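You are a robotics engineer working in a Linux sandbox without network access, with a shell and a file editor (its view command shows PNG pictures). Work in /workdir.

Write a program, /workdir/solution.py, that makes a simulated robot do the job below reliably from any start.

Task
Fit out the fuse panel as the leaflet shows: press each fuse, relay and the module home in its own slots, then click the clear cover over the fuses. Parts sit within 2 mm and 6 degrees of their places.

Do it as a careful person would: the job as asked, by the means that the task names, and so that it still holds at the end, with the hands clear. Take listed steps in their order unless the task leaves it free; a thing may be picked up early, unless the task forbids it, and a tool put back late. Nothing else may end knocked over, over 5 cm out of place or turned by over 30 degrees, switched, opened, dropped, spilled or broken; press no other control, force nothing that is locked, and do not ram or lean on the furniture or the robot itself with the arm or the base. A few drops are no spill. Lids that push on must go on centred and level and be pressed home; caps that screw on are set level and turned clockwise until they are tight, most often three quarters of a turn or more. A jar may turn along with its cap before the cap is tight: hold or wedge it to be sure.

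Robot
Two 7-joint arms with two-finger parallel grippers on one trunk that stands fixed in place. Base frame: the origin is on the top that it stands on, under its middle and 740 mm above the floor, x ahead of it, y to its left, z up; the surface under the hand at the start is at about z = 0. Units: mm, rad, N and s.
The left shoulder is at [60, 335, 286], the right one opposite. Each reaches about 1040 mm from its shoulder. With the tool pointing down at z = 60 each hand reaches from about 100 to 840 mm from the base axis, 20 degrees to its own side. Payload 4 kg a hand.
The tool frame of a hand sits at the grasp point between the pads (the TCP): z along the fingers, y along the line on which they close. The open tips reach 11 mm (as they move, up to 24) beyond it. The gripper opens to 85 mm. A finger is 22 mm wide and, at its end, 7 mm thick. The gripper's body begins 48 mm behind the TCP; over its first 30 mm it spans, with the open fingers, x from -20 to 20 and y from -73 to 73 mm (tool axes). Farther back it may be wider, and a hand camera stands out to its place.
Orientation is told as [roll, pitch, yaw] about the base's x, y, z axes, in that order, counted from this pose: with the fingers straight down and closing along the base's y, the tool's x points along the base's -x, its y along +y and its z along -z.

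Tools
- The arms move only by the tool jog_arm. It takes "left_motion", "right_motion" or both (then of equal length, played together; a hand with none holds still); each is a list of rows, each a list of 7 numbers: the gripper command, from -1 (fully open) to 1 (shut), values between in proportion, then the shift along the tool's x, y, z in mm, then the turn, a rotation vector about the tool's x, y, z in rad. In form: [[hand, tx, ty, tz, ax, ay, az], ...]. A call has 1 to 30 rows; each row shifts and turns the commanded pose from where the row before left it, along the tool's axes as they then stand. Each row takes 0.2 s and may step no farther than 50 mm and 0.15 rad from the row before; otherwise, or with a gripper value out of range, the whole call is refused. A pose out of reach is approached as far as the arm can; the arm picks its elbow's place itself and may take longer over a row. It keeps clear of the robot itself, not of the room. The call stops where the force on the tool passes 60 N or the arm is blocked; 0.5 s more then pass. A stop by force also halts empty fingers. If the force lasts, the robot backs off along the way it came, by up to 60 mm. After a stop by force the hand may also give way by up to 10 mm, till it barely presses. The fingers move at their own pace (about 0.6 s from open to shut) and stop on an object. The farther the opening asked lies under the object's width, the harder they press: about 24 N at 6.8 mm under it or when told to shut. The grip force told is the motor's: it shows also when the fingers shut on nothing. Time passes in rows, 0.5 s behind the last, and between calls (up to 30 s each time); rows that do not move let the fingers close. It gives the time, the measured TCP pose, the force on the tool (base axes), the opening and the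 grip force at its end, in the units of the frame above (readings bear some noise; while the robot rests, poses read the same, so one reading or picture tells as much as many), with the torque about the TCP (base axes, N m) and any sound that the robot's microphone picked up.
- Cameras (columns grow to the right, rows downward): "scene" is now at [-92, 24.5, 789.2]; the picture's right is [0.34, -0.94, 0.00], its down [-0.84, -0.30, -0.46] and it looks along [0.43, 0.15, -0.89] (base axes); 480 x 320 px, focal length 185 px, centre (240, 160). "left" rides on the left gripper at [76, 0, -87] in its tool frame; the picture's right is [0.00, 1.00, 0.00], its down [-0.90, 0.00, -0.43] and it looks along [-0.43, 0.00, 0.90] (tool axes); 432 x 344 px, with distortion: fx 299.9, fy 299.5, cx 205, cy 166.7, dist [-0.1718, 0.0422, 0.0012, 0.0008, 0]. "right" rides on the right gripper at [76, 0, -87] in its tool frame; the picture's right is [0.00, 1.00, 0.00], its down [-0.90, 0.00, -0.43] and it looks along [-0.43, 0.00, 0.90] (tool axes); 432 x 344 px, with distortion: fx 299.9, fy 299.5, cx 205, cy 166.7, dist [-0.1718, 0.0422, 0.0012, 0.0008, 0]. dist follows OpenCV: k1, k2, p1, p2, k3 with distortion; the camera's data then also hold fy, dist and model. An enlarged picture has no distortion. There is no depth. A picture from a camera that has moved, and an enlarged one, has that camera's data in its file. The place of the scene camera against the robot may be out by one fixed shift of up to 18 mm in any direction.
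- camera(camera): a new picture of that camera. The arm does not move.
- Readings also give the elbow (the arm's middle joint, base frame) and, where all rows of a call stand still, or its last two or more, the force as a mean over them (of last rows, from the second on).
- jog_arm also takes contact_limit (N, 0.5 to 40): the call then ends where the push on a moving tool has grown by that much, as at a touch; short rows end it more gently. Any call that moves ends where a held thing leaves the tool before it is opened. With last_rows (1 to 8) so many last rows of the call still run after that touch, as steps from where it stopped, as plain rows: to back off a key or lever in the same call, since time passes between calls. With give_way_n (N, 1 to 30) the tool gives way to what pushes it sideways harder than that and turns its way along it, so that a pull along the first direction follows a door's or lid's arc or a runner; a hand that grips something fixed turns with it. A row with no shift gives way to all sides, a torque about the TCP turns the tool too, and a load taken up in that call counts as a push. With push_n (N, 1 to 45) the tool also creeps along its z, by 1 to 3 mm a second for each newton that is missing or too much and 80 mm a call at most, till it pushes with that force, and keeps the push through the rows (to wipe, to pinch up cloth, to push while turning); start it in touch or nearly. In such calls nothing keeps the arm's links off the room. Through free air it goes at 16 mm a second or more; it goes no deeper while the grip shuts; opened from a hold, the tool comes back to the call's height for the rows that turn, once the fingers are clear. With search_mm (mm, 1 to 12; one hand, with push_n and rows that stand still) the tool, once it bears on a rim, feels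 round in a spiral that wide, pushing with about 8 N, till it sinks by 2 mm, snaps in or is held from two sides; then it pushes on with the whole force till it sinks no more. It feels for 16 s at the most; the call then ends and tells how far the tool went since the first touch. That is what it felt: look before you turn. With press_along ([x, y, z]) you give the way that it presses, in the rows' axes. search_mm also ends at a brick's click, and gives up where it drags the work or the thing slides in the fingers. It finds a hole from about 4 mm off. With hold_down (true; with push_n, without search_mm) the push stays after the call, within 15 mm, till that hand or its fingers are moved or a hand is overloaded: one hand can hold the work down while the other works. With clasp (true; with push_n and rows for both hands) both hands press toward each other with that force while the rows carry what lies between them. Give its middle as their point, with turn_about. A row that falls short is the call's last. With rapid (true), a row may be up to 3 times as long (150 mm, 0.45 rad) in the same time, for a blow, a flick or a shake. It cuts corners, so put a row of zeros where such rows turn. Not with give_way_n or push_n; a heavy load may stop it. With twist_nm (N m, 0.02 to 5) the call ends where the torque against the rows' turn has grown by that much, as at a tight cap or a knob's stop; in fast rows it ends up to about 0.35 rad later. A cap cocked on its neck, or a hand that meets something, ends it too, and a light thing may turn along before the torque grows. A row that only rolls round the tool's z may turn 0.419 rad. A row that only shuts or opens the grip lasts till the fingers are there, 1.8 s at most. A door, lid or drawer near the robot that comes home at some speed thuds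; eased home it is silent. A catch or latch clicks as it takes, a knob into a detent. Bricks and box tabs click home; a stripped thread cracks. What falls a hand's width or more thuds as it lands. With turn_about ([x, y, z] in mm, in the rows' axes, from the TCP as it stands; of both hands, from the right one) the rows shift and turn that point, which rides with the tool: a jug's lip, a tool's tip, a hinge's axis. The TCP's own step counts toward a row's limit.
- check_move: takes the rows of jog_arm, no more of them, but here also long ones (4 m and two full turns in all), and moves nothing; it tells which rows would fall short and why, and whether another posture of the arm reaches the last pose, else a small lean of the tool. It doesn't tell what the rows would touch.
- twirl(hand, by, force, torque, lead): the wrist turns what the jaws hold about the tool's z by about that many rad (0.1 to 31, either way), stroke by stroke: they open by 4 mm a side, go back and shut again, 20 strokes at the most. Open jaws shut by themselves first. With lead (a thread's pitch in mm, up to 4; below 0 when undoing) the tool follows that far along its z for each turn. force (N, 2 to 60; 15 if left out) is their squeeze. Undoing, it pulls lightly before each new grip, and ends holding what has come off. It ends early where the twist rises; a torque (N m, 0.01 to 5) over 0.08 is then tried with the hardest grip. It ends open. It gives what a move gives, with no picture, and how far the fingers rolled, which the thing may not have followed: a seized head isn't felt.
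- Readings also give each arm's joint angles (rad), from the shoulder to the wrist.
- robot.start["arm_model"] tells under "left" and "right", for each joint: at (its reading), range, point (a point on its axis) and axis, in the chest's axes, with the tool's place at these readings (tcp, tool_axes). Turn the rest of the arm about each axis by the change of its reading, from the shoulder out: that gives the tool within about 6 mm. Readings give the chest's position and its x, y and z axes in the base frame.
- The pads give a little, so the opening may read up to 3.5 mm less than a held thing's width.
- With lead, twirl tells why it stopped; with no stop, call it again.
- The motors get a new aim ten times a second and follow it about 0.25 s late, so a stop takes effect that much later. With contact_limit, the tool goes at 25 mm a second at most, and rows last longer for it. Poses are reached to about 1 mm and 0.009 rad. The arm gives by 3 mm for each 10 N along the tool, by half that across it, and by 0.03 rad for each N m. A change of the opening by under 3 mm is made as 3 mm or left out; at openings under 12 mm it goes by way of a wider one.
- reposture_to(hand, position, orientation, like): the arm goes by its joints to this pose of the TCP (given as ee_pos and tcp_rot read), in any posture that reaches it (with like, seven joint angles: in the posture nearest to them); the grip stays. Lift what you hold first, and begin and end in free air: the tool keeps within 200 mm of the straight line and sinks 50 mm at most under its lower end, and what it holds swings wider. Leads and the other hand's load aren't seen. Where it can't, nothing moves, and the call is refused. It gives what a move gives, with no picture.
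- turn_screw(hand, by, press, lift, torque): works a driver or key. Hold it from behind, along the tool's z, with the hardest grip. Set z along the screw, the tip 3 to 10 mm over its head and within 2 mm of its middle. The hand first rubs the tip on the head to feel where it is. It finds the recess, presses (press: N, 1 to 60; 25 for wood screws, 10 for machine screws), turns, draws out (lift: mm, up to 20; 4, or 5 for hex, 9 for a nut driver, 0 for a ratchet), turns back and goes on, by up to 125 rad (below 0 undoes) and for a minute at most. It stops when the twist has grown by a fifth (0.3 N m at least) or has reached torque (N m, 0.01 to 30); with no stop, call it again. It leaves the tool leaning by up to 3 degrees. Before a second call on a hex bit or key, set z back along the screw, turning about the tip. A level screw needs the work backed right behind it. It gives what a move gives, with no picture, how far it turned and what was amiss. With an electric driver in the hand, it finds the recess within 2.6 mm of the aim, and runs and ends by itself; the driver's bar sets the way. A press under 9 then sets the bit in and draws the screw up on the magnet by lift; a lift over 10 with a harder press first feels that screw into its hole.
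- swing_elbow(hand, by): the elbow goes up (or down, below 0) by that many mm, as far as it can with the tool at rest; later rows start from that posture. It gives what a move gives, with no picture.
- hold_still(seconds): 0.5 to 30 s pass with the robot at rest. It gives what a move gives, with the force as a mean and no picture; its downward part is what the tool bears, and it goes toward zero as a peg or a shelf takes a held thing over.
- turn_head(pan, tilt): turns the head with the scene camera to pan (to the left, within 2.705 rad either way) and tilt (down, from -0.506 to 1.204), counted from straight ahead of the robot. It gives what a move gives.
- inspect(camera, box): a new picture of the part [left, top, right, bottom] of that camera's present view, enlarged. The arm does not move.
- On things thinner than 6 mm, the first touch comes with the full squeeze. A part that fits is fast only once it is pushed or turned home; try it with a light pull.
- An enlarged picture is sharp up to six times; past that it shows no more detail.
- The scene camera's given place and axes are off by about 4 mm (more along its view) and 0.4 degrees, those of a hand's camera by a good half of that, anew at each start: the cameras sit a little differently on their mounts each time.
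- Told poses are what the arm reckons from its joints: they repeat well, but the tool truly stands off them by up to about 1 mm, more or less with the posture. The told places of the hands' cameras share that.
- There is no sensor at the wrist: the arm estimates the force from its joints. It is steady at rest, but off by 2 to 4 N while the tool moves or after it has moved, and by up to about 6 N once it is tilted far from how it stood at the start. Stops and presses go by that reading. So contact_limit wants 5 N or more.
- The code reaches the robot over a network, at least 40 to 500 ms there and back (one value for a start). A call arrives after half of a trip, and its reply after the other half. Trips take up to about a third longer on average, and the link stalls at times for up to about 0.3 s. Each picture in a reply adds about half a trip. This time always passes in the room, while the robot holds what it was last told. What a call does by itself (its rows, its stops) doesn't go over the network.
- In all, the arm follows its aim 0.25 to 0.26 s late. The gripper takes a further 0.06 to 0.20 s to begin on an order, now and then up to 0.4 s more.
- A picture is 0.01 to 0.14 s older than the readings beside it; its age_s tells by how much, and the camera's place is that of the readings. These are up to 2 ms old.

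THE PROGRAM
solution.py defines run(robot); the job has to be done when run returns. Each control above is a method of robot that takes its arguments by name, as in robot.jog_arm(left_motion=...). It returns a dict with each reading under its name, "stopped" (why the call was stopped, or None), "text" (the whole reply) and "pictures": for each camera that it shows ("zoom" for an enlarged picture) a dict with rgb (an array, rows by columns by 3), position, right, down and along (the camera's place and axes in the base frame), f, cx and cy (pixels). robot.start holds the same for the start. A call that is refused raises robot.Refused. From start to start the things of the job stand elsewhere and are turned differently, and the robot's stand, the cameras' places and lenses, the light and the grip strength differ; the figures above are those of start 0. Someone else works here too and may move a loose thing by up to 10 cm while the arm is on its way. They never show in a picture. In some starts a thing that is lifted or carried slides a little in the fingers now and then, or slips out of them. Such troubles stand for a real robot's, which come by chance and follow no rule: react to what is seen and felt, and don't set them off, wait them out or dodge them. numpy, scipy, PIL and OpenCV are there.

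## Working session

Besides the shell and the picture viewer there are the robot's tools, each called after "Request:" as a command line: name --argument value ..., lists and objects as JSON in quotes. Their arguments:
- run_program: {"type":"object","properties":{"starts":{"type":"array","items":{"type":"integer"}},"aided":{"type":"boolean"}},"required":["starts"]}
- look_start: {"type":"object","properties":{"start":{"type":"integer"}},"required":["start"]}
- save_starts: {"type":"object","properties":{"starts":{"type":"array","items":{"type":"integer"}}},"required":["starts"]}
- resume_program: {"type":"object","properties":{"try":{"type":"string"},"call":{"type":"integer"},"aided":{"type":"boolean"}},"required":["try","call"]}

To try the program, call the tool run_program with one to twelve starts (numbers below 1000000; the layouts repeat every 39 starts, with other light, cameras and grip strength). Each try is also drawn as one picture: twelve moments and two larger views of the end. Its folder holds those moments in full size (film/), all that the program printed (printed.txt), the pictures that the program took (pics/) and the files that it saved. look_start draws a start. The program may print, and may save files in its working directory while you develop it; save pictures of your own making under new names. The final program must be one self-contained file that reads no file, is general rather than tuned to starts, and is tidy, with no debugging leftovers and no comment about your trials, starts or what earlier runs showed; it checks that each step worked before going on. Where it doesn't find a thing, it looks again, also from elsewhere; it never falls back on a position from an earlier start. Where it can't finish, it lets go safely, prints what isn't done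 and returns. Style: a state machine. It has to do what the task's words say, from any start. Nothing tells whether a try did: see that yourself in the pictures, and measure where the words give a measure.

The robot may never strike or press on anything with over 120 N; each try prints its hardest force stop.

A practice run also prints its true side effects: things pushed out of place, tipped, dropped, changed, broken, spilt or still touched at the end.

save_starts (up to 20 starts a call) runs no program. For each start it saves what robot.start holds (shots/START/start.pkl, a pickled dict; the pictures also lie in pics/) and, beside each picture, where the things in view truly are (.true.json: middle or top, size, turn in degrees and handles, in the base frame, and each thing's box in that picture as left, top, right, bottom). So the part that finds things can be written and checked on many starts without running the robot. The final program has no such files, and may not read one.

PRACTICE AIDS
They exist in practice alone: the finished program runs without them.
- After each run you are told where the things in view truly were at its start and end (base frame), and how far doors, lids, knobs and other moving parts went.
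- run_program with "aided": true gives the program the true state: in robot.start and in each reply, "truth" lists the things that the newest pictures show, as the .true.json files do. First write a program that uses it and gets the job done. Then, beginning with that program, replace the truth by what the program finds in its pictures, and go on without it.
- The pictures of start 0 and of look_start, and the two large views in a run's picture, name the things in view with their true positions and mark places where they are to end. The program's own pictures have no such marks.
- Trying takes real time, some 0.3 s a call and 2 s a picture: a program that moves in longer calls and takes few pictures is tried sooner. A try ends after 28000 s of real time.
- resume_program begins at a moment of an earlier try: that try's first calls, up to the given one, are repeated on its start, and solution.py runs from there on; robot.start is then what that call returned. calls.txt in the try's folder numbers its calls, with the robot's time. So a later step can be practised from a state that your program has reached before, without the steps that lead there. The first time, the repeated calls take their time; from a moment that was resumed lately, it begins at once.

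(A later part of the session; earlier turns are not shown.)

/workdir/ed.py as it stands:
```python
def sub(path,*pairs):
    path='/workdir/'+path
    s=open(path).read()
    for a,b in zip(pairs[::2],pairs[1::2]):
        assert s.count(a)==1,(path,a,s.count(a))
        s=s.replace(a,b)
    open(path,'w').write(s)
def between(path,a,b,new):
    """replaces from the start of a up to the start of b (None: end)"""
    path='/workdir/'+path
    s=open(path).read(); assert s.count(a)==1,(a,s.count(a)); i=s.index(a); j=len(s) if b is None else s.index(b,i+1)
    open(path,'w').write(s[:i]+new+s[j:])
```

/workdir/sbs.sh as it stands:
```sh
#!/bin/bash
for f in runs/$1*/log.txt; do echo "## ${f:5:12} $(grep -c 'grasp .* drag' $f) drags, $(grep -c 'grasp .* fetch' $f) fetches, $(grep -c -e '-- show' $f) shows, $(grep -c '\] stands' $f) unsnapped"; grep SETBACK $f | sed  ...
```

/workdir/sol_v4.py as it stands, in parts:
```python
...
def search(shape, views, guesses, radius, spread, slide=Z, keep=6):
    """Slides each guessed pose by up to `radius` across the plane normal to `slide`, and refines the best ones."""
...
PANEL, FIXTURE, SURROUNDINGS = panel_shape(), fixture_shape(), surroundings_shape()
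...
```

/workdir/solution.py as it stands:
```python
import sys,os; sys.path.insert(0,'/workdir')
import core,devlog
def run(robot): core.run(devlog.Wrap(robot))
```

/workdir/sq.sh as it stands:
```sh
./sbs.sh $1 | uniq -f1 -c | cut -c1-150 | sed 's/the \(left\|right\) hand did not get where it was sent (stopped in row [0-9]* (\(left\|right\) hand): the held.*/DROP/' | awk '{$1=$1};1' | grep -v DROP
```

View /workdir/v/a.png

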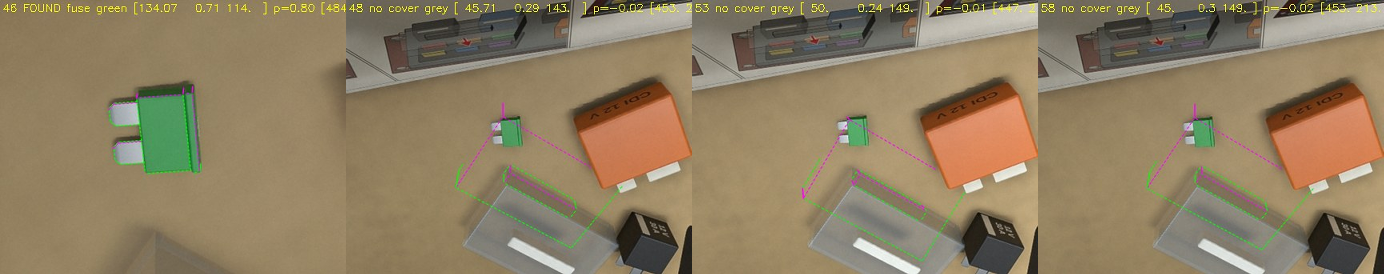

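```bash
cd /workdir && grep -c -E "SETBACK.*(met something)" runs/0[4-7]*_start*/log.txt | grep -v ":0" | tr '\n' ' '; grep -n "the fingers met something" -B4 -A2 src/85_pick.py
```

```text
runs/046_start137/log.txt:1 runs/047_start120/log.txt:1 runs/053_start76/log.txt:1 runs/070_start431/log.txt:2 runs/073_start521/log.txt:8 107-            return self.drag
108-        if apart(hand.pose, grasp.tool)[0] < 8:
109-            hand.move(grasp.tool, pace=2, contact_limit=8)
110-        if apart(hand.pose, grasp.tool)[0] > (6.5 if earlier else 2.5):
111:            raise Setback("the fingers met something")
112-        hand.grip(0)
113-        log("width", hand.opening, hand.force, self.readings[hand.name + "_finger_force"], vec(inverse(grasp.tool) @ hand.pose)[:3], hand.joints)
```

Request:
run_program --starts '[547,550,551,554,558,562,564,566,569,572,576,581]' --aided true

```text
start 547: the program ran to its end; ended at 1546 s after 857 calls; force stops 0; side effects: none; picture: runs/079_start547/film.png
truly, at the start (base frame, mm): red fuse middle [372.0, 97.0, 2.0], turned -154.0 degrees; orange fuse middle [385.0, 243.0, 2.0], turned -85.0 degrees; blue fuse middle [348.0, 468.0, 2.0], turned -121.0 degrees; purple fuse middle [423.0, 159.0, 2.0], turned -137.0 degrees; black relay middle [174.0, 266.0, 14.0], turned -60.0 degrees; blue relay middle [413.0, 45.0, 14.0], turned 172.0 degrees; black relay middle [271.0, -167.0, 14.0], turned 115.0 degrees; flasher relay middle [508.0, -54.0, 15.0], turned 127.0 degrees; ignition module middle [380.0, 315.0, 12.0], turned -96.0 degrees; fuse cover middle [24.0, 214.0, 18.0], turned -90.0 degrees; ignition holder middle [377.0, -52.0, 7.0], turned -90.0 degrees; relay holder middle [264.0, -62.0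, 7.0], turned -90.0 degrees; fuse panel leaflet middle [589.0, 201.0, 133.0], turned -89.0 degrees; fuse holder middle [268.0, 333.0, 7.0], turned -90.0 degrees
truly, at the end (base frame, mm): red fuse middle [260.0, 210.0, 32.0], turned 90.0 degrees; orange fuse middle [260.0, 183.0, 32.0], turned 90.0 degrees; blue fuse middle [234.0, 183.0, 32.0], turned 90.0 degrees; black relay middle [307.0, 118.0, 30.0], turned -90.0 degrees; blue relay middle [307.0, 164.0, 30.0], turned -90.0 degrees; black relay middle [307.0, 210.0, 30.0], turned -90.0 degrees; flasher relay middle [307.0, 68.0, 34.0], turned -90.0 degrees; ignition module middle [249.0, 82.0, 39.0], turned -90.0 degrees; fuse cover middle [245.0, 183.0, 40.0], turned -90.0 degrees; output shaft middle [442.0, -379.0, 59.0], turned -90.0 degrees; blue banded output gear middle [267.0, -707.0, 10.0], turned -90.0 degrees; large knurled nut middle [432.0, -467.0, 8.0], turned 180.0 degrees; white banded output gear middle [372.0, -717.0, 10.0], turned -90.0 degrees; ball bearing middle [347.0, -397.0, 5.0], turned -90.0 degrees; ball bearing middle [272.0, -397.0, 5.0], turned -90.0 degrees; input shaft middle [442.0, -325.0, 59.0], turned -90.0 degrees
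The fuse panel is fitted out.

start 550: the program ran to its end; ended at 1380 s after 983 calls; force stops 0; side effects: none; picture: runs/079_start550/film.png
truly, at the start (base frame, mm): red fuse middle [358.0, 293.0, 2.0], turned -28.0 degrees; green fuse middle [250.0, 204.0, 6.0], turned -128.0 degrees; black relay middle [84.0, -39.0, 14.0], turned 50.0 degrees; blue relay middle [327.0, -190.0, 14.0], turned -87.0 degrees; black relay middle [55.0, -142.0, 14.0], turned 51.0 degrees; flasher relay middle [401.0, 3.0, 15.0], turned -115.0 degrees; ignition module middle [317.0, 77.0, 12.0], turned 85.0 degrees; fuse cover middle [350.0, 193.0, 18.0], turned 73.0 degrees; ignition holder middle [327.0, -102.0, 7.0], turned -90.0 degrees; fuse panel leaflet middle [552.0, 135.0, 133.0], turned -88.0 degrees; relay holder middle [214.0, -112.0, 7.0], turned -90.0 degrees; fuse holder middle [218.0, 283.0, 7.0], turned -90.0 degrees; red banded input gear middle [262.0, -302.0, 10.0], turned -90.0 degrees; input shaft middle [392.0, -375.0, 59.0], turned -90.0 degrees
truly, at the end (base frame, mm): red fuse middle [210.0, 160.0, 32.0], turned 90.0 degrees; orange fuse middle [210.0, 133.0, 32.0], turned -90.0 degrees; green fuse middle [210.0, 106.0, 32.0], turned -90.0 degrees; black relay middle [257.0, 68.0, 30.0], turned -90.0 degrees; blue relay middle [257.0, 114.0, 30.0], turned -90.0 degrees; black relay middle [257.0, 160.0, 30.0], turned -90.0 degrees; flasher relay middle [257.0, 18.0, 34.0], turned -90.0 degrees; ignition module middle [199.0, 32.0, 39.0], turned -90.0 degrees; fuse cover middle [195.0, 133.0, 40.0], turned 90.0 degrees; output shaft middle [392.0, -429.0, 59.0], turned -90.0 degrees; large knurled nut middle [382.0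, -517.0, 8.0], turned 180.0 degrees; input shaft middle [392.0, -375.0, 59.0], turned -90.0 degrees; ball bearing middle [297.0, -447.0, 5.0], turned -90.0 degrees; ball bearing middle [222.0, -447.0, 5.0], turned -90.0 degrees; gearbox leaflet middle [580.0, -592.0, 133.0], turned -90.0 degrees; shaft block middle [392.0, -402.0, 12.0], turned -90.0 degrees
The fuse panel is fitted out.

start 551: the program ran to its end; ended at 1296 s after 758 calls; force stops 0; side effects: none; picture: runs/079_start551/film.png
truly, at the start (base frame, mm): orange fuse middle [406.0, 344.0, 2.0], turned 117.0 degrees; green fuse middle [476.0, 240.0, 2.0], turned 98.0 degrees; yellow fuse middle [334.0, 94.0, 2.0], turned 168.0 degrees; blue fuse middle [321.0, 7.0, 2.0], turned -60.0 degrees; black relay middle [311.0, -205.0, 14.0], turned 93.0 degrees; blue relay middle [391.0, -193.0, 14.0], turned -162.0 degrees; black relay middle [57.0, -87.0, 14.0], turned 177.0 degrees; flasher relay middle [400.0, 134.0, 15.0], turned -87.0 degrees; ignition module middle [387.0, 34.0, 12.0], turned -132.0 degrees; fuse cover middle [375.0, 231.0, 18.0], turned 17.0 degrees; fuse panel leaflet middle [558.0, -12.0, 133.0], turned -88.0 degrees; ignition holder middle [327.0, -102.0, 7.0], turned -90.0 degrees; relay holder middle [214.0, -112.0, 7.0], turned -90.0 degrees; red banded input gear middle [262.0, -302.0, 10.0], turned -90.0 degrees; input shaft middle [392.0, -375.0, 59.0], turned -90.0 degrees
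truly, at the end (base frame, mm): red fuse middle [210.0, 160.0, 32.0], turned 90.0 degrees; orange fuse middle [210.0, 133.0, 32.0], turned 90.0 degrees; green fuse middle [210.0, 106.0, 32.0], turned 90.0 degrees; blue fuse middle [184.0, 133.0, 32.0], turned 90.0 degrees; black relay middle [257.0, 160.0, 30.0], turned -90.0 degrees; blue relay middle [257.0, 114.0, 30.0], turned -90.0 degrees; black relay middle [257.0, 68.0, 30.0], turned -90.0 degrees; flasher relay middle [257.0, 18.0, 34.0], turned -90.0 degrees; ignition module middle [199.0, 32.0, 39.0], turned -90.0 degrees; fuse cover middle [195.0, 133.0, 40.0], turned 90.0 degrees; output shaft middle [392.0, -429.0, 59.0], turned -90.0 degrees; large knurled nut middle [382.0, -517.0, 8.0], turned 180.0 degrees; input shaft middle [392.0, -375.0, 59.0], turned -90.0 degrees; ball bearing middle [297.0, -447.0, 5.0], turned -90.0 degrees; ball bearing middle [222.0, -447.0, 5.0], turned -90.0 degrees; gearbox leaflet middle [580.0, -592.0, 133.0], turned -90.0 degrees
The fuse panel is fitted out.

start 554: the program ran to its end; ended at 1090 s after 754 calls; force stops 0; side effects: none; picture: runs/079_start554/film.png
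truly, at the start (base frame, mm): red fuse middle [418.0, 131.0, 2.0], turned 73.0 degrees; purple fuse middle [310.0, 457.0, 2.0], turned 72.0 degrees; black relay middle [445.0, -44.0, 14.0], turned -128.0 degrees; blue relay middle [227.0, -163.0, 14.0], turned -147.0 degrees; black relay middle [286.0, -169.0, 14.0], turned -114.0 degrees; flasher relay middle [418.0, 55.0, 15.0], turned -141.0 degrees; ignition module middle [445.0, 211.0, 12.0], turned 54.0 degrees; fuse cover middle [428.0, 314.0, 18.0], turned 146.0 degrees; ignition holder middle [377.0, -52.0, 7.0], turned -90.0 degrees; fuse panel leaflet middle [612.0, 98.0, 133.0], turned -94.0 degrees; relay holder middle [264.0, -62.0, 7.0], turned -90.0 degrees; fuse holder middle [268.0, 333.0, 7.0], turned -90.0 degrees; red banded input gear middle [312.0, -252.0, 10.0], turned -90.0 degrees; input shaft middle [442.0, -325.0, 59.0], turned -90.0 degrees
truly, at the end (base frame, mm): red fuse middle [260.0, 210.0, 32.0], turned 90.0 degrees; purple fuse middle [234.0, 156.0, 32.0], turned 90.0 degrees; black relay middle [307.0, 210.0, 30.0], turned -90.0 degrees; blue relay middle [307.0, 164.0, 30.0], turned -89.0 degrees; black relay middle [307.0, 118.0, 30.0], turned -90.0 degrees; flasher relay middle [307.0, 68.0, 34.0], turned -90.0 degrees; ignition module middle [249.0, 82.0, 39.0], turned -90.0 degrees; fuse cover middle [245.0, 183.0, 40.0], turned 90.0 degrees; output shaft middle [442.0, -379.0, 59.0], turned -90.0 degrees; blue banded output gear middle [267.0, -707.0, 10.0], turned -90.0 degrees; large knurled nut middle [432.0, -467.0, 8.0], turned 180.0 degrees; white banded output gear middle [372.0, -717.0, 10.0], turned -90.0 degrees; ball bearing middle [347.0, -397.0, 5.0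], turned -90.0 degrees; ball bearing middle [272.0, -397.0, 5.0], turned -90.0 degrees; input shaft middle [442.0, -325.0, 59.0], turned -90.0 degrees; gearbox leaflet middle [630.0, -542.0, 133.0], turned -90.0 degrees
The fuse panel is fitted out.

start 558: the program ran to its end; ended at 1464 s after 863 calls; force stops 0; side effects: none; picture: runs/079_start558/film.png
truly, at the start (base frame, mm): red fuse middle [360.0, 403.0, 2.0], turned -168.0 degrees; orange fuse middle [307.0, 234.0, 2.0], turned 170.0 degrees; blue fuse middle [291.0, 73.0, 6.0], turned 100.0 degrees; purple fuse middle [324.0, 288.0, 2.0], turned 171.0 degrees; black relay middle [360.0, 103.0, 14.0], turned 163.0 degrees; blue relay middle [65.0, -102.0, 14.0], turned -110.0 degrees; black relay middle [129.0, -108.0, 14.0], turned 1.0 degrees; flasher relay middle [314.0, 195.0, 15.0], turned -25.0 degrees; ignition module middle [396.0, 179.0, 12.0], turned 132.0 degrees; fuse panel leaflet middle [545.0, 110.0, 133.0], turned -89.0 degrees; ignition holder middle [327.0, -2.0, 7.0], turned -90.0 degrees; relay holder middle [214.0, -12.0, 7.0], turned -90.0 degrees; red banded input gear middle [262.0, -202.0, 10.0], turned -90.0 degrees; fuse holder middle [218.0, 383.0, 7.0], turned -90.0 degrees; input shaft middle [392.0, -275.0, 59.0], turned -90.0 degrees; yellow banded input gear middle [307.0, -267.0, 10.0], turned -90.0 degrees
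truly, at the end (base frame, mm): red fuse middle [210.0, 260.0, 32.0], turned -90.0 degrees; black relay middle [257.0, 168.0, 30.0], turned -90.0 degrees; blue relay middle [257.0, 214.0, 30.0], turned -90.0 degrees; black relay middle [257.0, 260.0, 30.0], turned -90.0 degrees; flasher relay middle [257.0, 118.0, 34.0], turned -91.0 degrees; ignition module middle [199.0, 132.0, 39.0], turned -90.0 degrees; fuse cover middle [195.0, 233.0, 40.0], turned 90.0 degrees; white banded output gear middle [322.0, -667.0, 10.0], turned -90.0 degrees; blue banded output gear middle [217.0, -657.0, 10.0], turned -90.0 degrees; bearing plate middle [412.0, -686.0, 6.0], turned -90.0 degrees; large knurled nut middle [382.0, -417.0, 8.0], turned 180.0 degrees; gearbox leaflet middle [581.0, -492.0, 133.0], turned -90.0 degrees; output shaft middle [392.0, -329.0, 59.0], turned -90.0 degrees; fuse holder middle [218.0, 383.0, 7.0], turned -90.0 degrees; yellow banded output gear middle [222.0, -762.0, 10.0], turned -90.0 degrees; ball bearing middle [297.0, -347.0, 5.0], turned -90.0 degrees
The fuse panel is fitted out.

start 562: the program ran to its end; ended at 1835 s after 1120 calls; force stops 0; side effects: none; picture: runs/079_start562/film.png
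truly, at the start (base frame, mm): red fuse middle [302.0, 130.0, 8.0], turned 16.0 degrees; orange fuse middle [498.0, 261.0, 2.0], turned -117.0 degrees; blue fuse middle [381.0, 304.0, 2.0], turned -137.0 degrees; purple fuse middle [363.0, 423.0, 2.0], turned -26.0 degrees; black relay middle [466.0, 174.0, 14.0], turned -88.0 degrees; blue relay middle [455.0, 106.0, 14.0], turned 74.0 degrees; black relay middle [95.0, 102.0, 14.0], turned 77.0 degrees; flasher relay middle [470.0, 319.0, 15.0], turned -54.0 degrees; ignition module middle [387.0, 250.0, 12.0], turned -175.0 degrees; ignition holder middle [377.0, 48.0, 7.0], turned -90.0 degrees; relay holder middle [264.0, 38.0, 7.0], turned -90.0 degrees; fuse panel leaflet middle [622.0, 195.0, 133.0], turned -92.0 degrees; red banded input gear middle [312.0, -152.0, 10.0], turned -90.0 degrees; fuse holder middle [268.0, 433.0, 7.0], turned -90.0 degrees; input shaft middle [442.0, -225.0, 59.0], turned -90.0 degrees; yellow banded input gear middle [357.0, -217.0, 10.0], turned -90.0 degrees
truly, at the end (base frame, mm): orange fuse middle [260.0, 283.0, 32.0], turned 90.0 degrees; green fuse middle [260.0, 256.0, 32.0], turned 90.0 degrees; blue fuse middle [234.0, 283.0, 32.0], turned 90.0 degrees; purple fuse middle [234.0, 256.0, 32.0], turned 90.0 degrees; black relay middle [307.0, 310.0, 30.0], turned -90.0 degrees; blue relay middle [307.0, 264.0, 30.0], turned -90.0 degrees; black relay middle [307.0, 218.0, 30.0], turned -91.0 degrees; flasher relay middle [307.0, 168.0, 34.0], turned -90.0 degrees; ignition module middle [249.0, 182.0, 39.0], turned -90.0 degrees; fuse cover middle [245.0, 283.0, 40.0], turned -90.0 degrees; blue banded output gear middle [267.0, -607.0, 10.0], turned -90.0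 degrees; white banded output gear middle [372.0, -617.0, 10.0], turned -90.0 degrees; fuse holder middle [268.0, 433.0, 7.0], turned -90.0 degrees; yellow banded output gear middle [272.0, -712.0, 10.0], turned -90.0 degrees; bearing plate middle [462.0, -636.0, 6.0], turned -90.0 degrees; large knurled nut middle [432.0, -367.0, 8.0], turned 180.0 degrees
The fuse panel is fitted out.

start 564: the program ran to its end; ended at 1270 s after 757 calls; force stops 0; side effects: none; picture: runs/079_start564/film.png
truly, at the start (base frame, mm): red fuse middle [142.0, 120.0, 2.0], turned -86.0 degrees; green fuse middle [382.0, 461.0, 2.0], turned 134.0 degrees; yellow fuse middle [461.0, 41.0, 2.0], turned -141.0 degrees; purple fuse middle [426.0, 196.0, 2.0], turned -116.0 degrees; black relay middle [378.0, 151.0, 14.0], turned 41.0 degrees; blue relay middle [440.0, 109.0, 14.0], turned 75.0 degrees; black relay middle [243.0, -194.0, 14.0], turned -159.0 degrees; flasher relay middle [89.0, -20.0, 15.0], turned -17.0 degrees; ignition module middle [393.0, -173.0, 12.0], turned -66.0 degrees; fuse cover middle [444.0, 384.0, 18.0], turned 166.0 degrees; ignition holder middle [377.0, -52.0, 7.0], turned -90.0 degrees; fuse holder middle [268.0, 333.0, 7.0], turned -90.0 degrees; fuse panel leaflet middle [604.0, 85.0, 133.0], turned -97.0 degrees; relay holder middle [264.0, -62.0, 7.0], turned -90.0 degrees; red banded input gear middle [312.0, -252.0, 10.0], turned -90.0 degrees; input shaft middle [442.0, -325.0, 59.0], turned -90.0 degrees
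truly, at the end (base frame, mm): red fuse middle [260.0, 210.0, 32.0], turned -90.0 degrees; orange fuse middle [260.0, 183.0, 32.0], turned 90.0 degrees; green fuse middle [260.0, 156.0, 32.0], turned 90.0 degrees; blue fuse middle [234.0, 183.0, 32.0], turned 90.0 degrees; purple fuse middle [234.0, 156.0, 32.0], turned 90.0 degrees; black relay middle [307.0, 118.0, 30.0], turned -90.0 degrees; blue relay middle [307.0, 164.0, 30.0], turned -90.0 degrees; black relay middle [307.0, 210.0, 30.0], turned -90.0 degrees; flasher relay middle [307.0, 68.0, 34.0], turned -90.0 degrees; ignition module middle [249.0, 82.0, 39.0], turned -90.0 degrees; fuse cover middle [245.0, 183.0, 40.0], turned 90.0 degrees; output shaft middle [442.0, -379.0, 59.0], turned -90.0 degrees; blue banded output gear middle [267.0, -707.0, 10.0], turned -90.0 degrees; large knurled nut middle [432.0, -467.0, 8.0], turned 180.0 degrees; white banded output gear middle [372.0, -717.0, 10.0], turned -90.0 degrees; ball bearing middle [347.0, -397.0, 5.0], turned -90.0 degrees
The fuse panel is fitted out.

start 566: the program ran to its end; ended at 1553 s after 854 calls; force stops 0; side effects: none; picture: runs/079_start566/film.png
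truly, at the start (base frame, mm): red fuse middle [363.0, 463.0, 2.0], turned -100.0 degrees; green fuse middle [271.0, 250.0, 6.0], turned -80.0 degrees; blue fuse middle [363.0, 95.0, 2.0], turned 122.0 degrees; purple fuse middle [320.0, 424.0, 2.0], turned 80.0 degrees; black relay middle [246.0, -166.0, 14.0], turned 8.0 degrees; blue relay middle [333.0, -195.0, 14.0], turned 2.0 degrees; black relay middle [406.0, 25.0, 14.0], turned 156.0 degrees; flasher relay middle [445.0, 154.0, 15.0], turned -108.0 degrees; ignition module middle [444.0, -39.0, 12.0], turned -93.0 degrees; fuse cover middle [424.0, 258.0, 18.0], turned -89.0 degrees; ignition holder middle [377.0, -52.0, 7.0], turned -90.0 degrees; relay holder middle [264.0, -62.0, 7.0], turned -90.0 degrees; fuse panel leaflet middle [593.0, 170.0, 133.0], turned -89.0 degrees; fuse holder middle [268.0, 333.0, 7.0], turned -90.0 degrees; red banded input gear middle [312.0, -252.0, 10.0], turned -90.0 degrees; red scrap tray middle [265.0, 855.0, 13.0], turned -90.0 degrees
truly, at the end (base frame, mm): red fuse middle [260.0, 210.0, 32.0], turned 90.0 degrees; orange fuse middle [260.0, 183.0, 32.0], turned 90.0 degrees; blue fuse middle [234.0, 183.0, 32.0], turned 90.0 degrees; purple fuse middle [234.0, 156.0, 32.0], turned 90.0 degrees; black relay middle [307.0, 118.0, 30.0], turned -89.0 degrees; blue relay middle [307.0, 164.0, 30.0], turned -90.0 degrees; black relay middle [307.0, 210.0, 30.0], turned -90.0 degrees; flasher relay middle [307.0, 68.0, 34.0], turned -90.0 degrees; ignition module middle [249.0, 82.0, 39.0], turned -90.0 degrees; fuse cover middle [245.0, 183.0, 40.0], turned -90.0 degrees; output shaft middle [442.0, -379.0, 59.0], turned -90.0 degrees; blue banded output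 gear middle [267.0, -707.0, 10.0], turned -90.0 degrees; large knurled nut middle [432.0, -467.0, 8.0], turned 180.0 degrees; white banded output gear middle [372.0, -717.0, 10.0], turned -90.0 degrees; ball bearing middle [347.0, -397.0, 5.0], turned -90.0 degrees; ball bearing middle [272.0, -397.0, 5.0], turned -90.0 degrees
The fuse panel is fitted out.

start 569: the program ran to its end; ended at 1845 s after 1253 calls; force stops 0; side effects: none; picture: runs/079_start569/film.png
truly, at the start (base frame, mm): orange fuse middle [375.0, 405.0, 2.0], turned -147.0 degrees; yellow fuse middle [376.0, 21.0, 2.0], turned 144.0 degrees; black relay middle [341.0, -158.0, 14.0], turned -171.0 degrees; blue relay middle [86.0, 25.0, 14.0], turned -82.0 degrees; black relay middle [405.0, 89.0, 14.0], turned 92.0 degrees; flasher relay middle [396.0, 174.0, 15.0], turned 10.0 degrees; ignition module middle [465.0, 209.0, 12.0], turned -110.0 degrees; fuse cover middle [402.0, 309.0, 18.0], turned -82.0 degrees; ignition holder middle [377.0, -52.0, 7.0], turned -90.0 degrees; relay holder middle [264.0, -62.0, 7.0], turned -90.0 degrees; fuse holder middle [268.0, 333.0, 7.0], turned -90.0 degrees; fuse panel leaflet middle [626.0, 130.0, 133.0], turned -91.0 degrees; red banded input gear middle [312.0, -252.0, 10.0], turned -90.0 degrees; input shaft middle [442.0, -325.0, 59.0], turned -90.0 degrees; yellow banded input gear middle [357.0, -317.0, 10.0], turned -90.0 degrees; output shaft middle [442.0, -379.0, 59.0], turned -90.0 degrees
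truly, at the end (base frame, mm): red fuse middle [260.0, 210.0, 32.0], turned 90.0 degrees; orange fuse middle [260.0, 183.0, 32.0], turned 90.0 degrees; blue fuse middle [234.0, 183.0, 32.0], turned 90.0 degrees; black relay middle [307.0, 118.0, 30.0], turned -90.0 degrees; blue relay middle [307.0, 164.0, 30.0], turned -90.0 degrees; black relay middle [307.0, 210.0, 30.0], turned -89.0 degrees; flasher relay middle [307.0, 68.0, 34.0], turned -91.0 degrees; ignition module middle [249.0, 82.0, 39.0], turned -90.0 degrees; fuse cover middle [245.0, 183.0, 40.0], turned 90.0 degrees; output shaft middle [442.0, -379.0, 59.0], turned -90.0 degrees; blue banded output gear middle [267.0, -707.0, 10.0], turned -90.0 degrees; large knurled nut middle [432.0, -467.0, 8.0], turned 180.0 degrees; white banded output gear middle [372.0, -717.0, 10.0], turned -90.0 degrees; ball bearing middle [347.0, -397.0, 5.0], turned -90.0 degrees; ball bearing middle [272.0, -397.0, 5.0], turned -90.0 degrees; input shaft middle [442.0, -325.0, 59.0], turned -90.0 degrees
The fuse panel is fitted out.

start 572: the program ran to its end; ended at 1309 s after 843 calls; force stops 0; side effects: none; picture: runs/079_start572/film.png
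truly, at the start (base frame, mm): red fuse middle [302.0, 41.0, 2.0], turned 123.0 degrees; green fuse middle [295.0, 158.0, 5.0], turned 178.0 degrees; yellow fuse middle [270.0, 203.0, 7.0], turned -98.0 degrees; black relay middle [378.0, 39.0, 14.0], turned 67.0 degrees; blue relay middle [120.0, 55.0, 14.0], turned 63.0 degrees; black relay middle [120.0, -175.0, 14.0], turned 94.0 degrees; flasher relay middle [331.0, -191.0, 15.0], turned -50.0 degrees; ignition module middle [358.0, 118.0, 12.0], turned 157.0 degrees; fuse cover middle [337.0, 286.0, 18.0], turned -113.0 degrees; fuse panel leaflet middle [542.0, 27.0, 133.0], turned -87.0 degrees; ignition holder middle [327.0, -102.0, 7.0], turned -90.0 degrees; relay holder middle [214.0, -112.0, 7.0], turned -90.0 degrees; fuse holder middle [218.0, 283.0, 7.0], turned -90.0 degrees; input shaft middle [392.0, -375.0, 59.0], turned -90.0 degrees; red banded input gear middle [262.0, -302.0, 10.0], turned -90.0 degrees
truly, at the end (base frame, mm): red fuse middle [210.0, 160.0, 32.0], turned 90.0 degrees; orange fuse middle [210.0, 133.0, 32.0], turned 90.0 degrees; green fuse middle [210.0, 106.0, 32.0], turned 90.0 degrees; yellow fuse middle [184.0, 160.0, 32.0], turned 90.0 degrees; blue fuse middle [184.0, 133.0, 32.0], turned 90.0 degrees; black relay middle [257.0, 160.0, 30.0], turned -90.0 degrees; blue relay middle [257.0, 114.0, 30.0], turned -90.0 degrees; black relay middle [257.0, 68.0, 30.0], turned -90.0 degrees; flasher relay middle [257.0, 18.0, 34.0], turned -90.0 degrees; ignition module middle [199.0, 32.0, 39.0], turned -90.0 degrees; fuse cover middle [195.0, 133.0, 40.0], turned -90.0 degrees; output shaft middle [392.0, -429.0, 59.0], turned -90.0 degrees; large knurled nut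 middle [382.0, -517.0, 8.0], turned 180.0 degrees; input shaft middle [392.0, -375.0, 59.0], turned -90.0 degrees; ball bearing middle [297.0, -447.0, 5.0], turned -90.0 degrees; ball bearing middle [222.0, -447.0, 5.0], turned -90.0 degrees
The fuse panel is fitted out.

start 576: the program ran to its end; ended at 1199 s after 878 calls; force stops 0; side effects: none; picture: runs/079_start576/film.png
truly, at the start (base frame, mm): red fuse middle [383.0, 128.0, 2.0], turned 166.0 degrees; yellow fuse middle [370.0, 37.0, 2.0], turned -81.0 degrees; blue fuse middle [427.0, 313.0, 2.0], turned 72.0 degrees; black relay middle [431.0, 44.0, 14.0], turned 104.0 degrees; blue relay middle [101.0, -82.0, 14.0], turned -131.0 degrees; black relay middle [438.0, -56.0, 14.0], turned 85.0 degrees; flasher relay middle [257.0, -25.0, 26.0], turned -74.0 degrees; ignition module middle [416.0, 219.0, 12.0], turned 49.0 degrees; fuse cover middle [393.0, 446.0, 18.0], turned 74.0 degrees; ignition holder middle [377.0, -52.0, 7.0], turned -90.0 degrees; fuse panel leaflet middle [604.0, 173.0, 133.0], turned -91.0 degrees; input shaft middle [442.0, -325.0, 59.0], turned -90.0 degrees; fuse holder middle [268.0, 333.0, 7.0], turned -90.0 degrees; relay holder middle [236.0, -62.0, 7.0], turned -74.0 degrees; red banded input gear middle [312.0, -252.0, 10.0], turned -90.0 degrees; yellow banded input gear middle [357.0, -317.0, 10.0], turned -90.0 degrees
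truly, at the end (base frame, mm): red fuse middle [260.0, 210.0, 32.0], turned 90.0 degrees; orange fuse middle [260.0, 183.0, 32.0], turned 90.0 degrees; yellow fuse middle [234.0, 210.0, 32.0], turned 90.0 degrees; blue fuse middle [234.0, 183.0, 32.0], turned 90.0 degrees; black relay middle [307.0, 118.0, 30.0], turned -90.0 degrees; blue relay middle [307.0, 164.0, 30.0], turned -90.0 degrees; black relay middle [307.0, 210.0, 30.0], turned -90.0 degrees; flasher relay middle [307.0, 68.0, 34.0], turned -89.0 degrees; ignition module middle [249.0, 82.0, 39.0], turned -90.0 degrees; fuse cover middle [245.0, 183.0, 40.0], turned -90.0 degrees; output shaft middle [442.0, -379.0, 59.0], turned -90.0 degrees; blue banded output gear middle [267.0, -707.0, 10.0], turned -90.0 degrees; large knurled nut middle [432.0, -467.0, 8.0], turned 180.0 degrees; white banded output gear middle [372.0, -717.0, 10.0], turned -90.0 degrees; ball bearing middle [347.0, -397.0, 5.0], turned -90.0 degrees; ball bearing middle [272.0, -397.0, 5.0], turned -90.0 degrees
The fuse panel is fitted out.

start 581: the program ran to its end; ended at 1365 s after 939 calls; force stops 0; side effects: none; picture: runs/079_start581/film.png
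truly, at the start (base frame, mm): orange fuse middle [445.0, 56.0, 2.0], turned -130.0 degrees; green fuse middle [431.0, 131.0, 2.0], turned 55.0 degrees; yellow fuse middle [359.0, 218.0, 2.0], turned -139.0 degrees; black relay middle [113.0, -213.0, 14.0], turned 135.0 degrees; blue relay middle [80.0, 43.0, 14.0], turned 28.0 degrees; black relay middle [371.0, 27.0, 14.0], turned 42.0 degrees; flasher relay middle [213.0, -246.0, 15.0], turned -85.0 degrees; ignition module middle [327.0, -205.0, 12.0], turned -102.0 degrees; fuse cover middle [384.0, 310.0, 18.0], turned 36.0 degrees; fuse panel leaflet middle [585.0, 47.0, 133.0], turned -91.0 degrees; input shaft middle [392.0, -375.0, 59.0], turned -90.0 degrees; output shaft middle [392.0, -429.0, 59.0], turned -90.0 degrees; shaft block middle [392.0, -402.0, 12.0], turned -90.0 degrees; ignition holder middle [327.0, -102.0, 7.0], turned -90.0 degrees; yellow banded input gear middle [307.0, -367.0, 10.0], turned -90.0 degrees; fuse holder middle [218.0, 283.0, 7.0], turned -90.0 degrees
truly, at the end (base frame, mm): red fuse middle [210.0, 160.0, 32.0], turned 90.0 degrees; orange fuse middle [210.0, 133.0, 32.0], turned 90.0 degrees; green fuse middle [210.0, 106.0, 32.0], turned 90.0 degrees; yellow fuse middle [184.0, 160.0, 32.0], turned 90.0 degrees; black relay middle [257.0, 68.0, 30.0], turned -90.0 degrees; blue relay middle [257.0, 114.0, 30.0], turned -90.0 degrees; black relay middle [257.0, 160.0, 30.0], turned -90.0 degrees; flasher relay middle [257.0, 18.0, 34.0], turned -90.0 degrees; ignition module middle [199.0, 32.0, 39.0], turned -90.0 degrees; fuse cover middle [195.0, 133.0, 40.0], turned 90.0 degrees; output shaft middle [392.0, -429.0, 59.0], turned -90.0 degrees; large knurled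 nut middle [382.0, -517.0, 8.0], turned 180.0 degrees; input shaft middle [392.0, -375.0, 59.0], turned -90.0 degrees; ball bearing middle [297.0, -447.0, 5.0], turned -90.0 degrees; ball bearing middle [222.0, -447.0, 5.0], turned -90.0 degrees; gearbox leaflet middle [580.0, -592.0, 133.0], turned -90.0 degrees
The fuse panel is fitted out.
```

```bash
cd /workdir; for s in 547 550 551 554 558 562 564 566 569 572 576 581; do ./sq.sh 079_start$s | head -14 | cut -c1-130; done
```

```text
1 ## 079_start547 1 drags, 4 fetches, 2 shows, 0 unsnapped
1 [801] fuse cover show the right hand did not get where it was sent (None)
1 ## 079_start550 3 drags, 5 fetches, 1 shows, 0 unsnapped
1 ## 079_start551 2 drags, 3 fetches, 1 shows, 0 unsnapped
1 [83] red fuse pick the part is no longer there
1 ## 079_start554 0 drags, 2 fetches, 1 shows, 0 unsnapped
1 [705] fuse cover pick the part is no longer there
1 ## 079_start558 2 drags, 5 fetches, 1 shows, 0 unsnapped
1 [304] yellow fuse pick the part is no longer there
1 ## 079_start562 3 drags, 8 fetches, 2 shows, 0 unsnapped
1 [591] black relay hand_over the part can't be made out in the fingers
1 [839] flasher relay hand_over the part can't be made out in the fingers
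1 [915] flasher relay pick the part did not come up with the hand
1 ## 079_start564 1 drags, 3 fetches, 1 shows, 0 unsnapped
1 [373] purple fuse pick the fingers did not shut on the part
1 ## 079_start566 6 drags, 3 fetches, 1 shows, 0 unsnapped
1 [130] orange fuse approach the right hand did not get where it was sent (stopped in row 7 (left hand): the arm was blocked (arm 
1 [200] orange fuse pick the part is no longer there
1 ## 079_start569 2 drags, 7 fetches, 4 shows, 0 unsnapped
1 [393] yellow fuse hand_over too little of the part stands out of the fingers
1 ## 079_start572 3 drags, 2 fetches, 1 shows, 0 unsnapped
1 [350] yellow fuse hand_over too little of the part stands out of the fingers
1 ## 079_start576 0 drags, 4 fetches, 2 shows, 0 unsnapped
1 ## 079_start581 1 drags, 3 fetches, 2 shows, 0 unsnapped
1 [172] red fuse pick the part is no longer there
1 [791] ignition module pick the part is no longer there
```

```bash
cd /workdir && awk '{n=substr($1,2)+0; if(n>=118&&n<=140)print}' runs/079_start566/log.txt | grep -v "\] no " | cut -c1-420; sed -n '124,134p' runs/079_start566/calls.txt | cut -c1-200; grep -l "arm was blocked" runs/*/log.txt; awk '{n=substr($1,2)+0; if(n>=795&&n<=803)print}' runs/079_start547/log.txt | cut -c1-300
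```

```text
[119] -- press_home
[122]    > stopped in row 8 (right hand): the force on the tool changed by as much as was asked; the commanded pose now lies on the row's line, as far along as the tool got
[122] touch 0.48 ['snap']
[123] push 25 [-0.25 -0.1  -0.22] [ 0.2 -0.9 26.2] ['snap']
[125] pressed 0.28 ['snap']
[125] -- choose
[125] ===== orange fuse (DIAL 5)
[125] -- approach
[126] unreached 145 [ 170.67  287.64   94.07 -100.72  147.33    1.17]
[127] unreached 215 [ 170.67  287.64   94.07 -100.72  147.33    1.17]
[128] unreached 320 [ 170.67  287.64   94.07 -100.72  147.33    1.17]
[129] grasp right fetch 5.37 18.3 30.3 0.9
[130]    > stops so far: 1 | stopped in row 7 (left hand): the arm was blocked (arm near the other arm); the commanded pose is now the measured one
[130] SETBACK orange fuse (DIAL 5) approach the right hand did not get where it was sent (stopped in row 7 (left hand): the arm was blocked (arm near the other arm); the commanded pose is now the measured one)
[130] -- recover
[131]    > stops so far: 1
[132]    > stops so far: 1
[132] -- choose
[132] ===== orange fuse (DIAL 5)
[132] -- seek
[134]    > stops so far: 1
[136] FOUND fuse orange [ 30.32   0.76 184.  ] p=0.67 [175. 302.   3.] #34 s=0.77 k=0.75 [173.39 296.38   4.18 -55.74  79.18  52.8 ]
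[140] -- approach
124 195.5 s jog_arm
125 196.7 s jog_arm
126 197.5 s check_move
127 198.2 s check_move
128 198.8 s check_move
129 199.3 s check_move
130 201.5 s jog_arm
131 203.0 s jog_arm
132 204.9 s jog_arm
133 205.4 s check_move
134 208.8 s jog_arm
runs/046_start132/log.txt
runs/047_start137/log.txt
runs/047_start169/log.txt
runs/048_start162/log.txt
runs/053_start107/log.txt
runs/053_start68/log.txt
runs/054_start199/log.txt
runs/071_start431/log.txt
runs/079_start566/log.txt
[795] width 8.2 [ 1.2 -1.8 -1.8] 25.0 [ 0.09 -0.02 -0.03] [ 1.24  0.99 -0.77  1.44  0.75  1.03  2.54]
[796] -- show
[797] unreached 215 [ 310.   -565.    346.    169.09  -61.72    0.  ]
[798] unreached 320 [ 310.   -565.    346.    169.09  -61.72    0.  ]
[801] SETBACK fuse cover show the right hand did not get where it was sent (None)
[801] -- recover
[802] -- put_down
```

```bash
cd /workdir && grep -n "if view else" -B3 -A6 src/80_job.py
```

```text
149-                bench.panel, bench.sheet = panel.pose, sheet.pose
150-                _, view = self.look_over(panel.pose[:3, 3] * (1, 1, 0), 135)
151-                guess = pose(panel.pose[:3, 3] * (1, 1, 0)) @ turn(Z, heading_of(panel.pose[:3, 0]))
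152:                close = search(PANEL, [view] if view else [], [guess], 30, (20, 20, 1, 0.003, 0.003, 0.05))[0]
153-                note("panel", close, view, PANEL)
154-                if close.score > 0.5 and sheet.score > 0.35:
155-                    bench.panel, bench.sheet = close.pose, pose((close.pose - panel.pose)[:3, 3]) @ sheet.pose
156-                    return self.survey
157-                for hand in self.hands:
158-                    self.park(hand)
```

```bash
cd /workdir && python - <<'E'
from ed import sub
sub('src/80_job.py','''                close = search(PANEL, [view] if view else [], [guess], 30, (20, 20, 1, 0.003, 0.003, 0.05))[0]
''','''                close = view and search(PANEL, [view], [guess], 30, (20, 20, 1, 0.003, 0.003, 0.05))[0]
''','''                if close.score > 0.5 and sheet.score > 0.35:''','''                if close and close.score > 0.5 and sheet.score > 0.35:''')
E
python final.py && cp solution.py sol_v4.py && python -c "
import solution" && grep -n -E "open\(|import |/workdir|print\(" solution.py; grep -n -i -E "trial|earlier run|start [0-9]|debug|todo" solution.py; python -m pyflakes solution.py 2>&1 | head; md5sum solution.py; diff sol_v3.py solution.py | grep -c '^[<>]'
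```

```text
2044 lines
7:import collections
8:import copy
9:import functools
10:import itertools
11:import re
13:import cv2
14:import numpy as np
15:from scipy.spatial.transform import Rotation
1356:                print(f"{self.step.name if self.step else 'setting up'}: {setback}")
2037:                print(f"the {hand.name} hand could not be parked: {setback}")
2039:        print("Not done: " + ", ".join(undone) if undone else "The fuse panel is fitted out.")
python3.13: No module named pyflakes
865d8a5663744ec42c81896ad77fdb6f  solution.py
188
```

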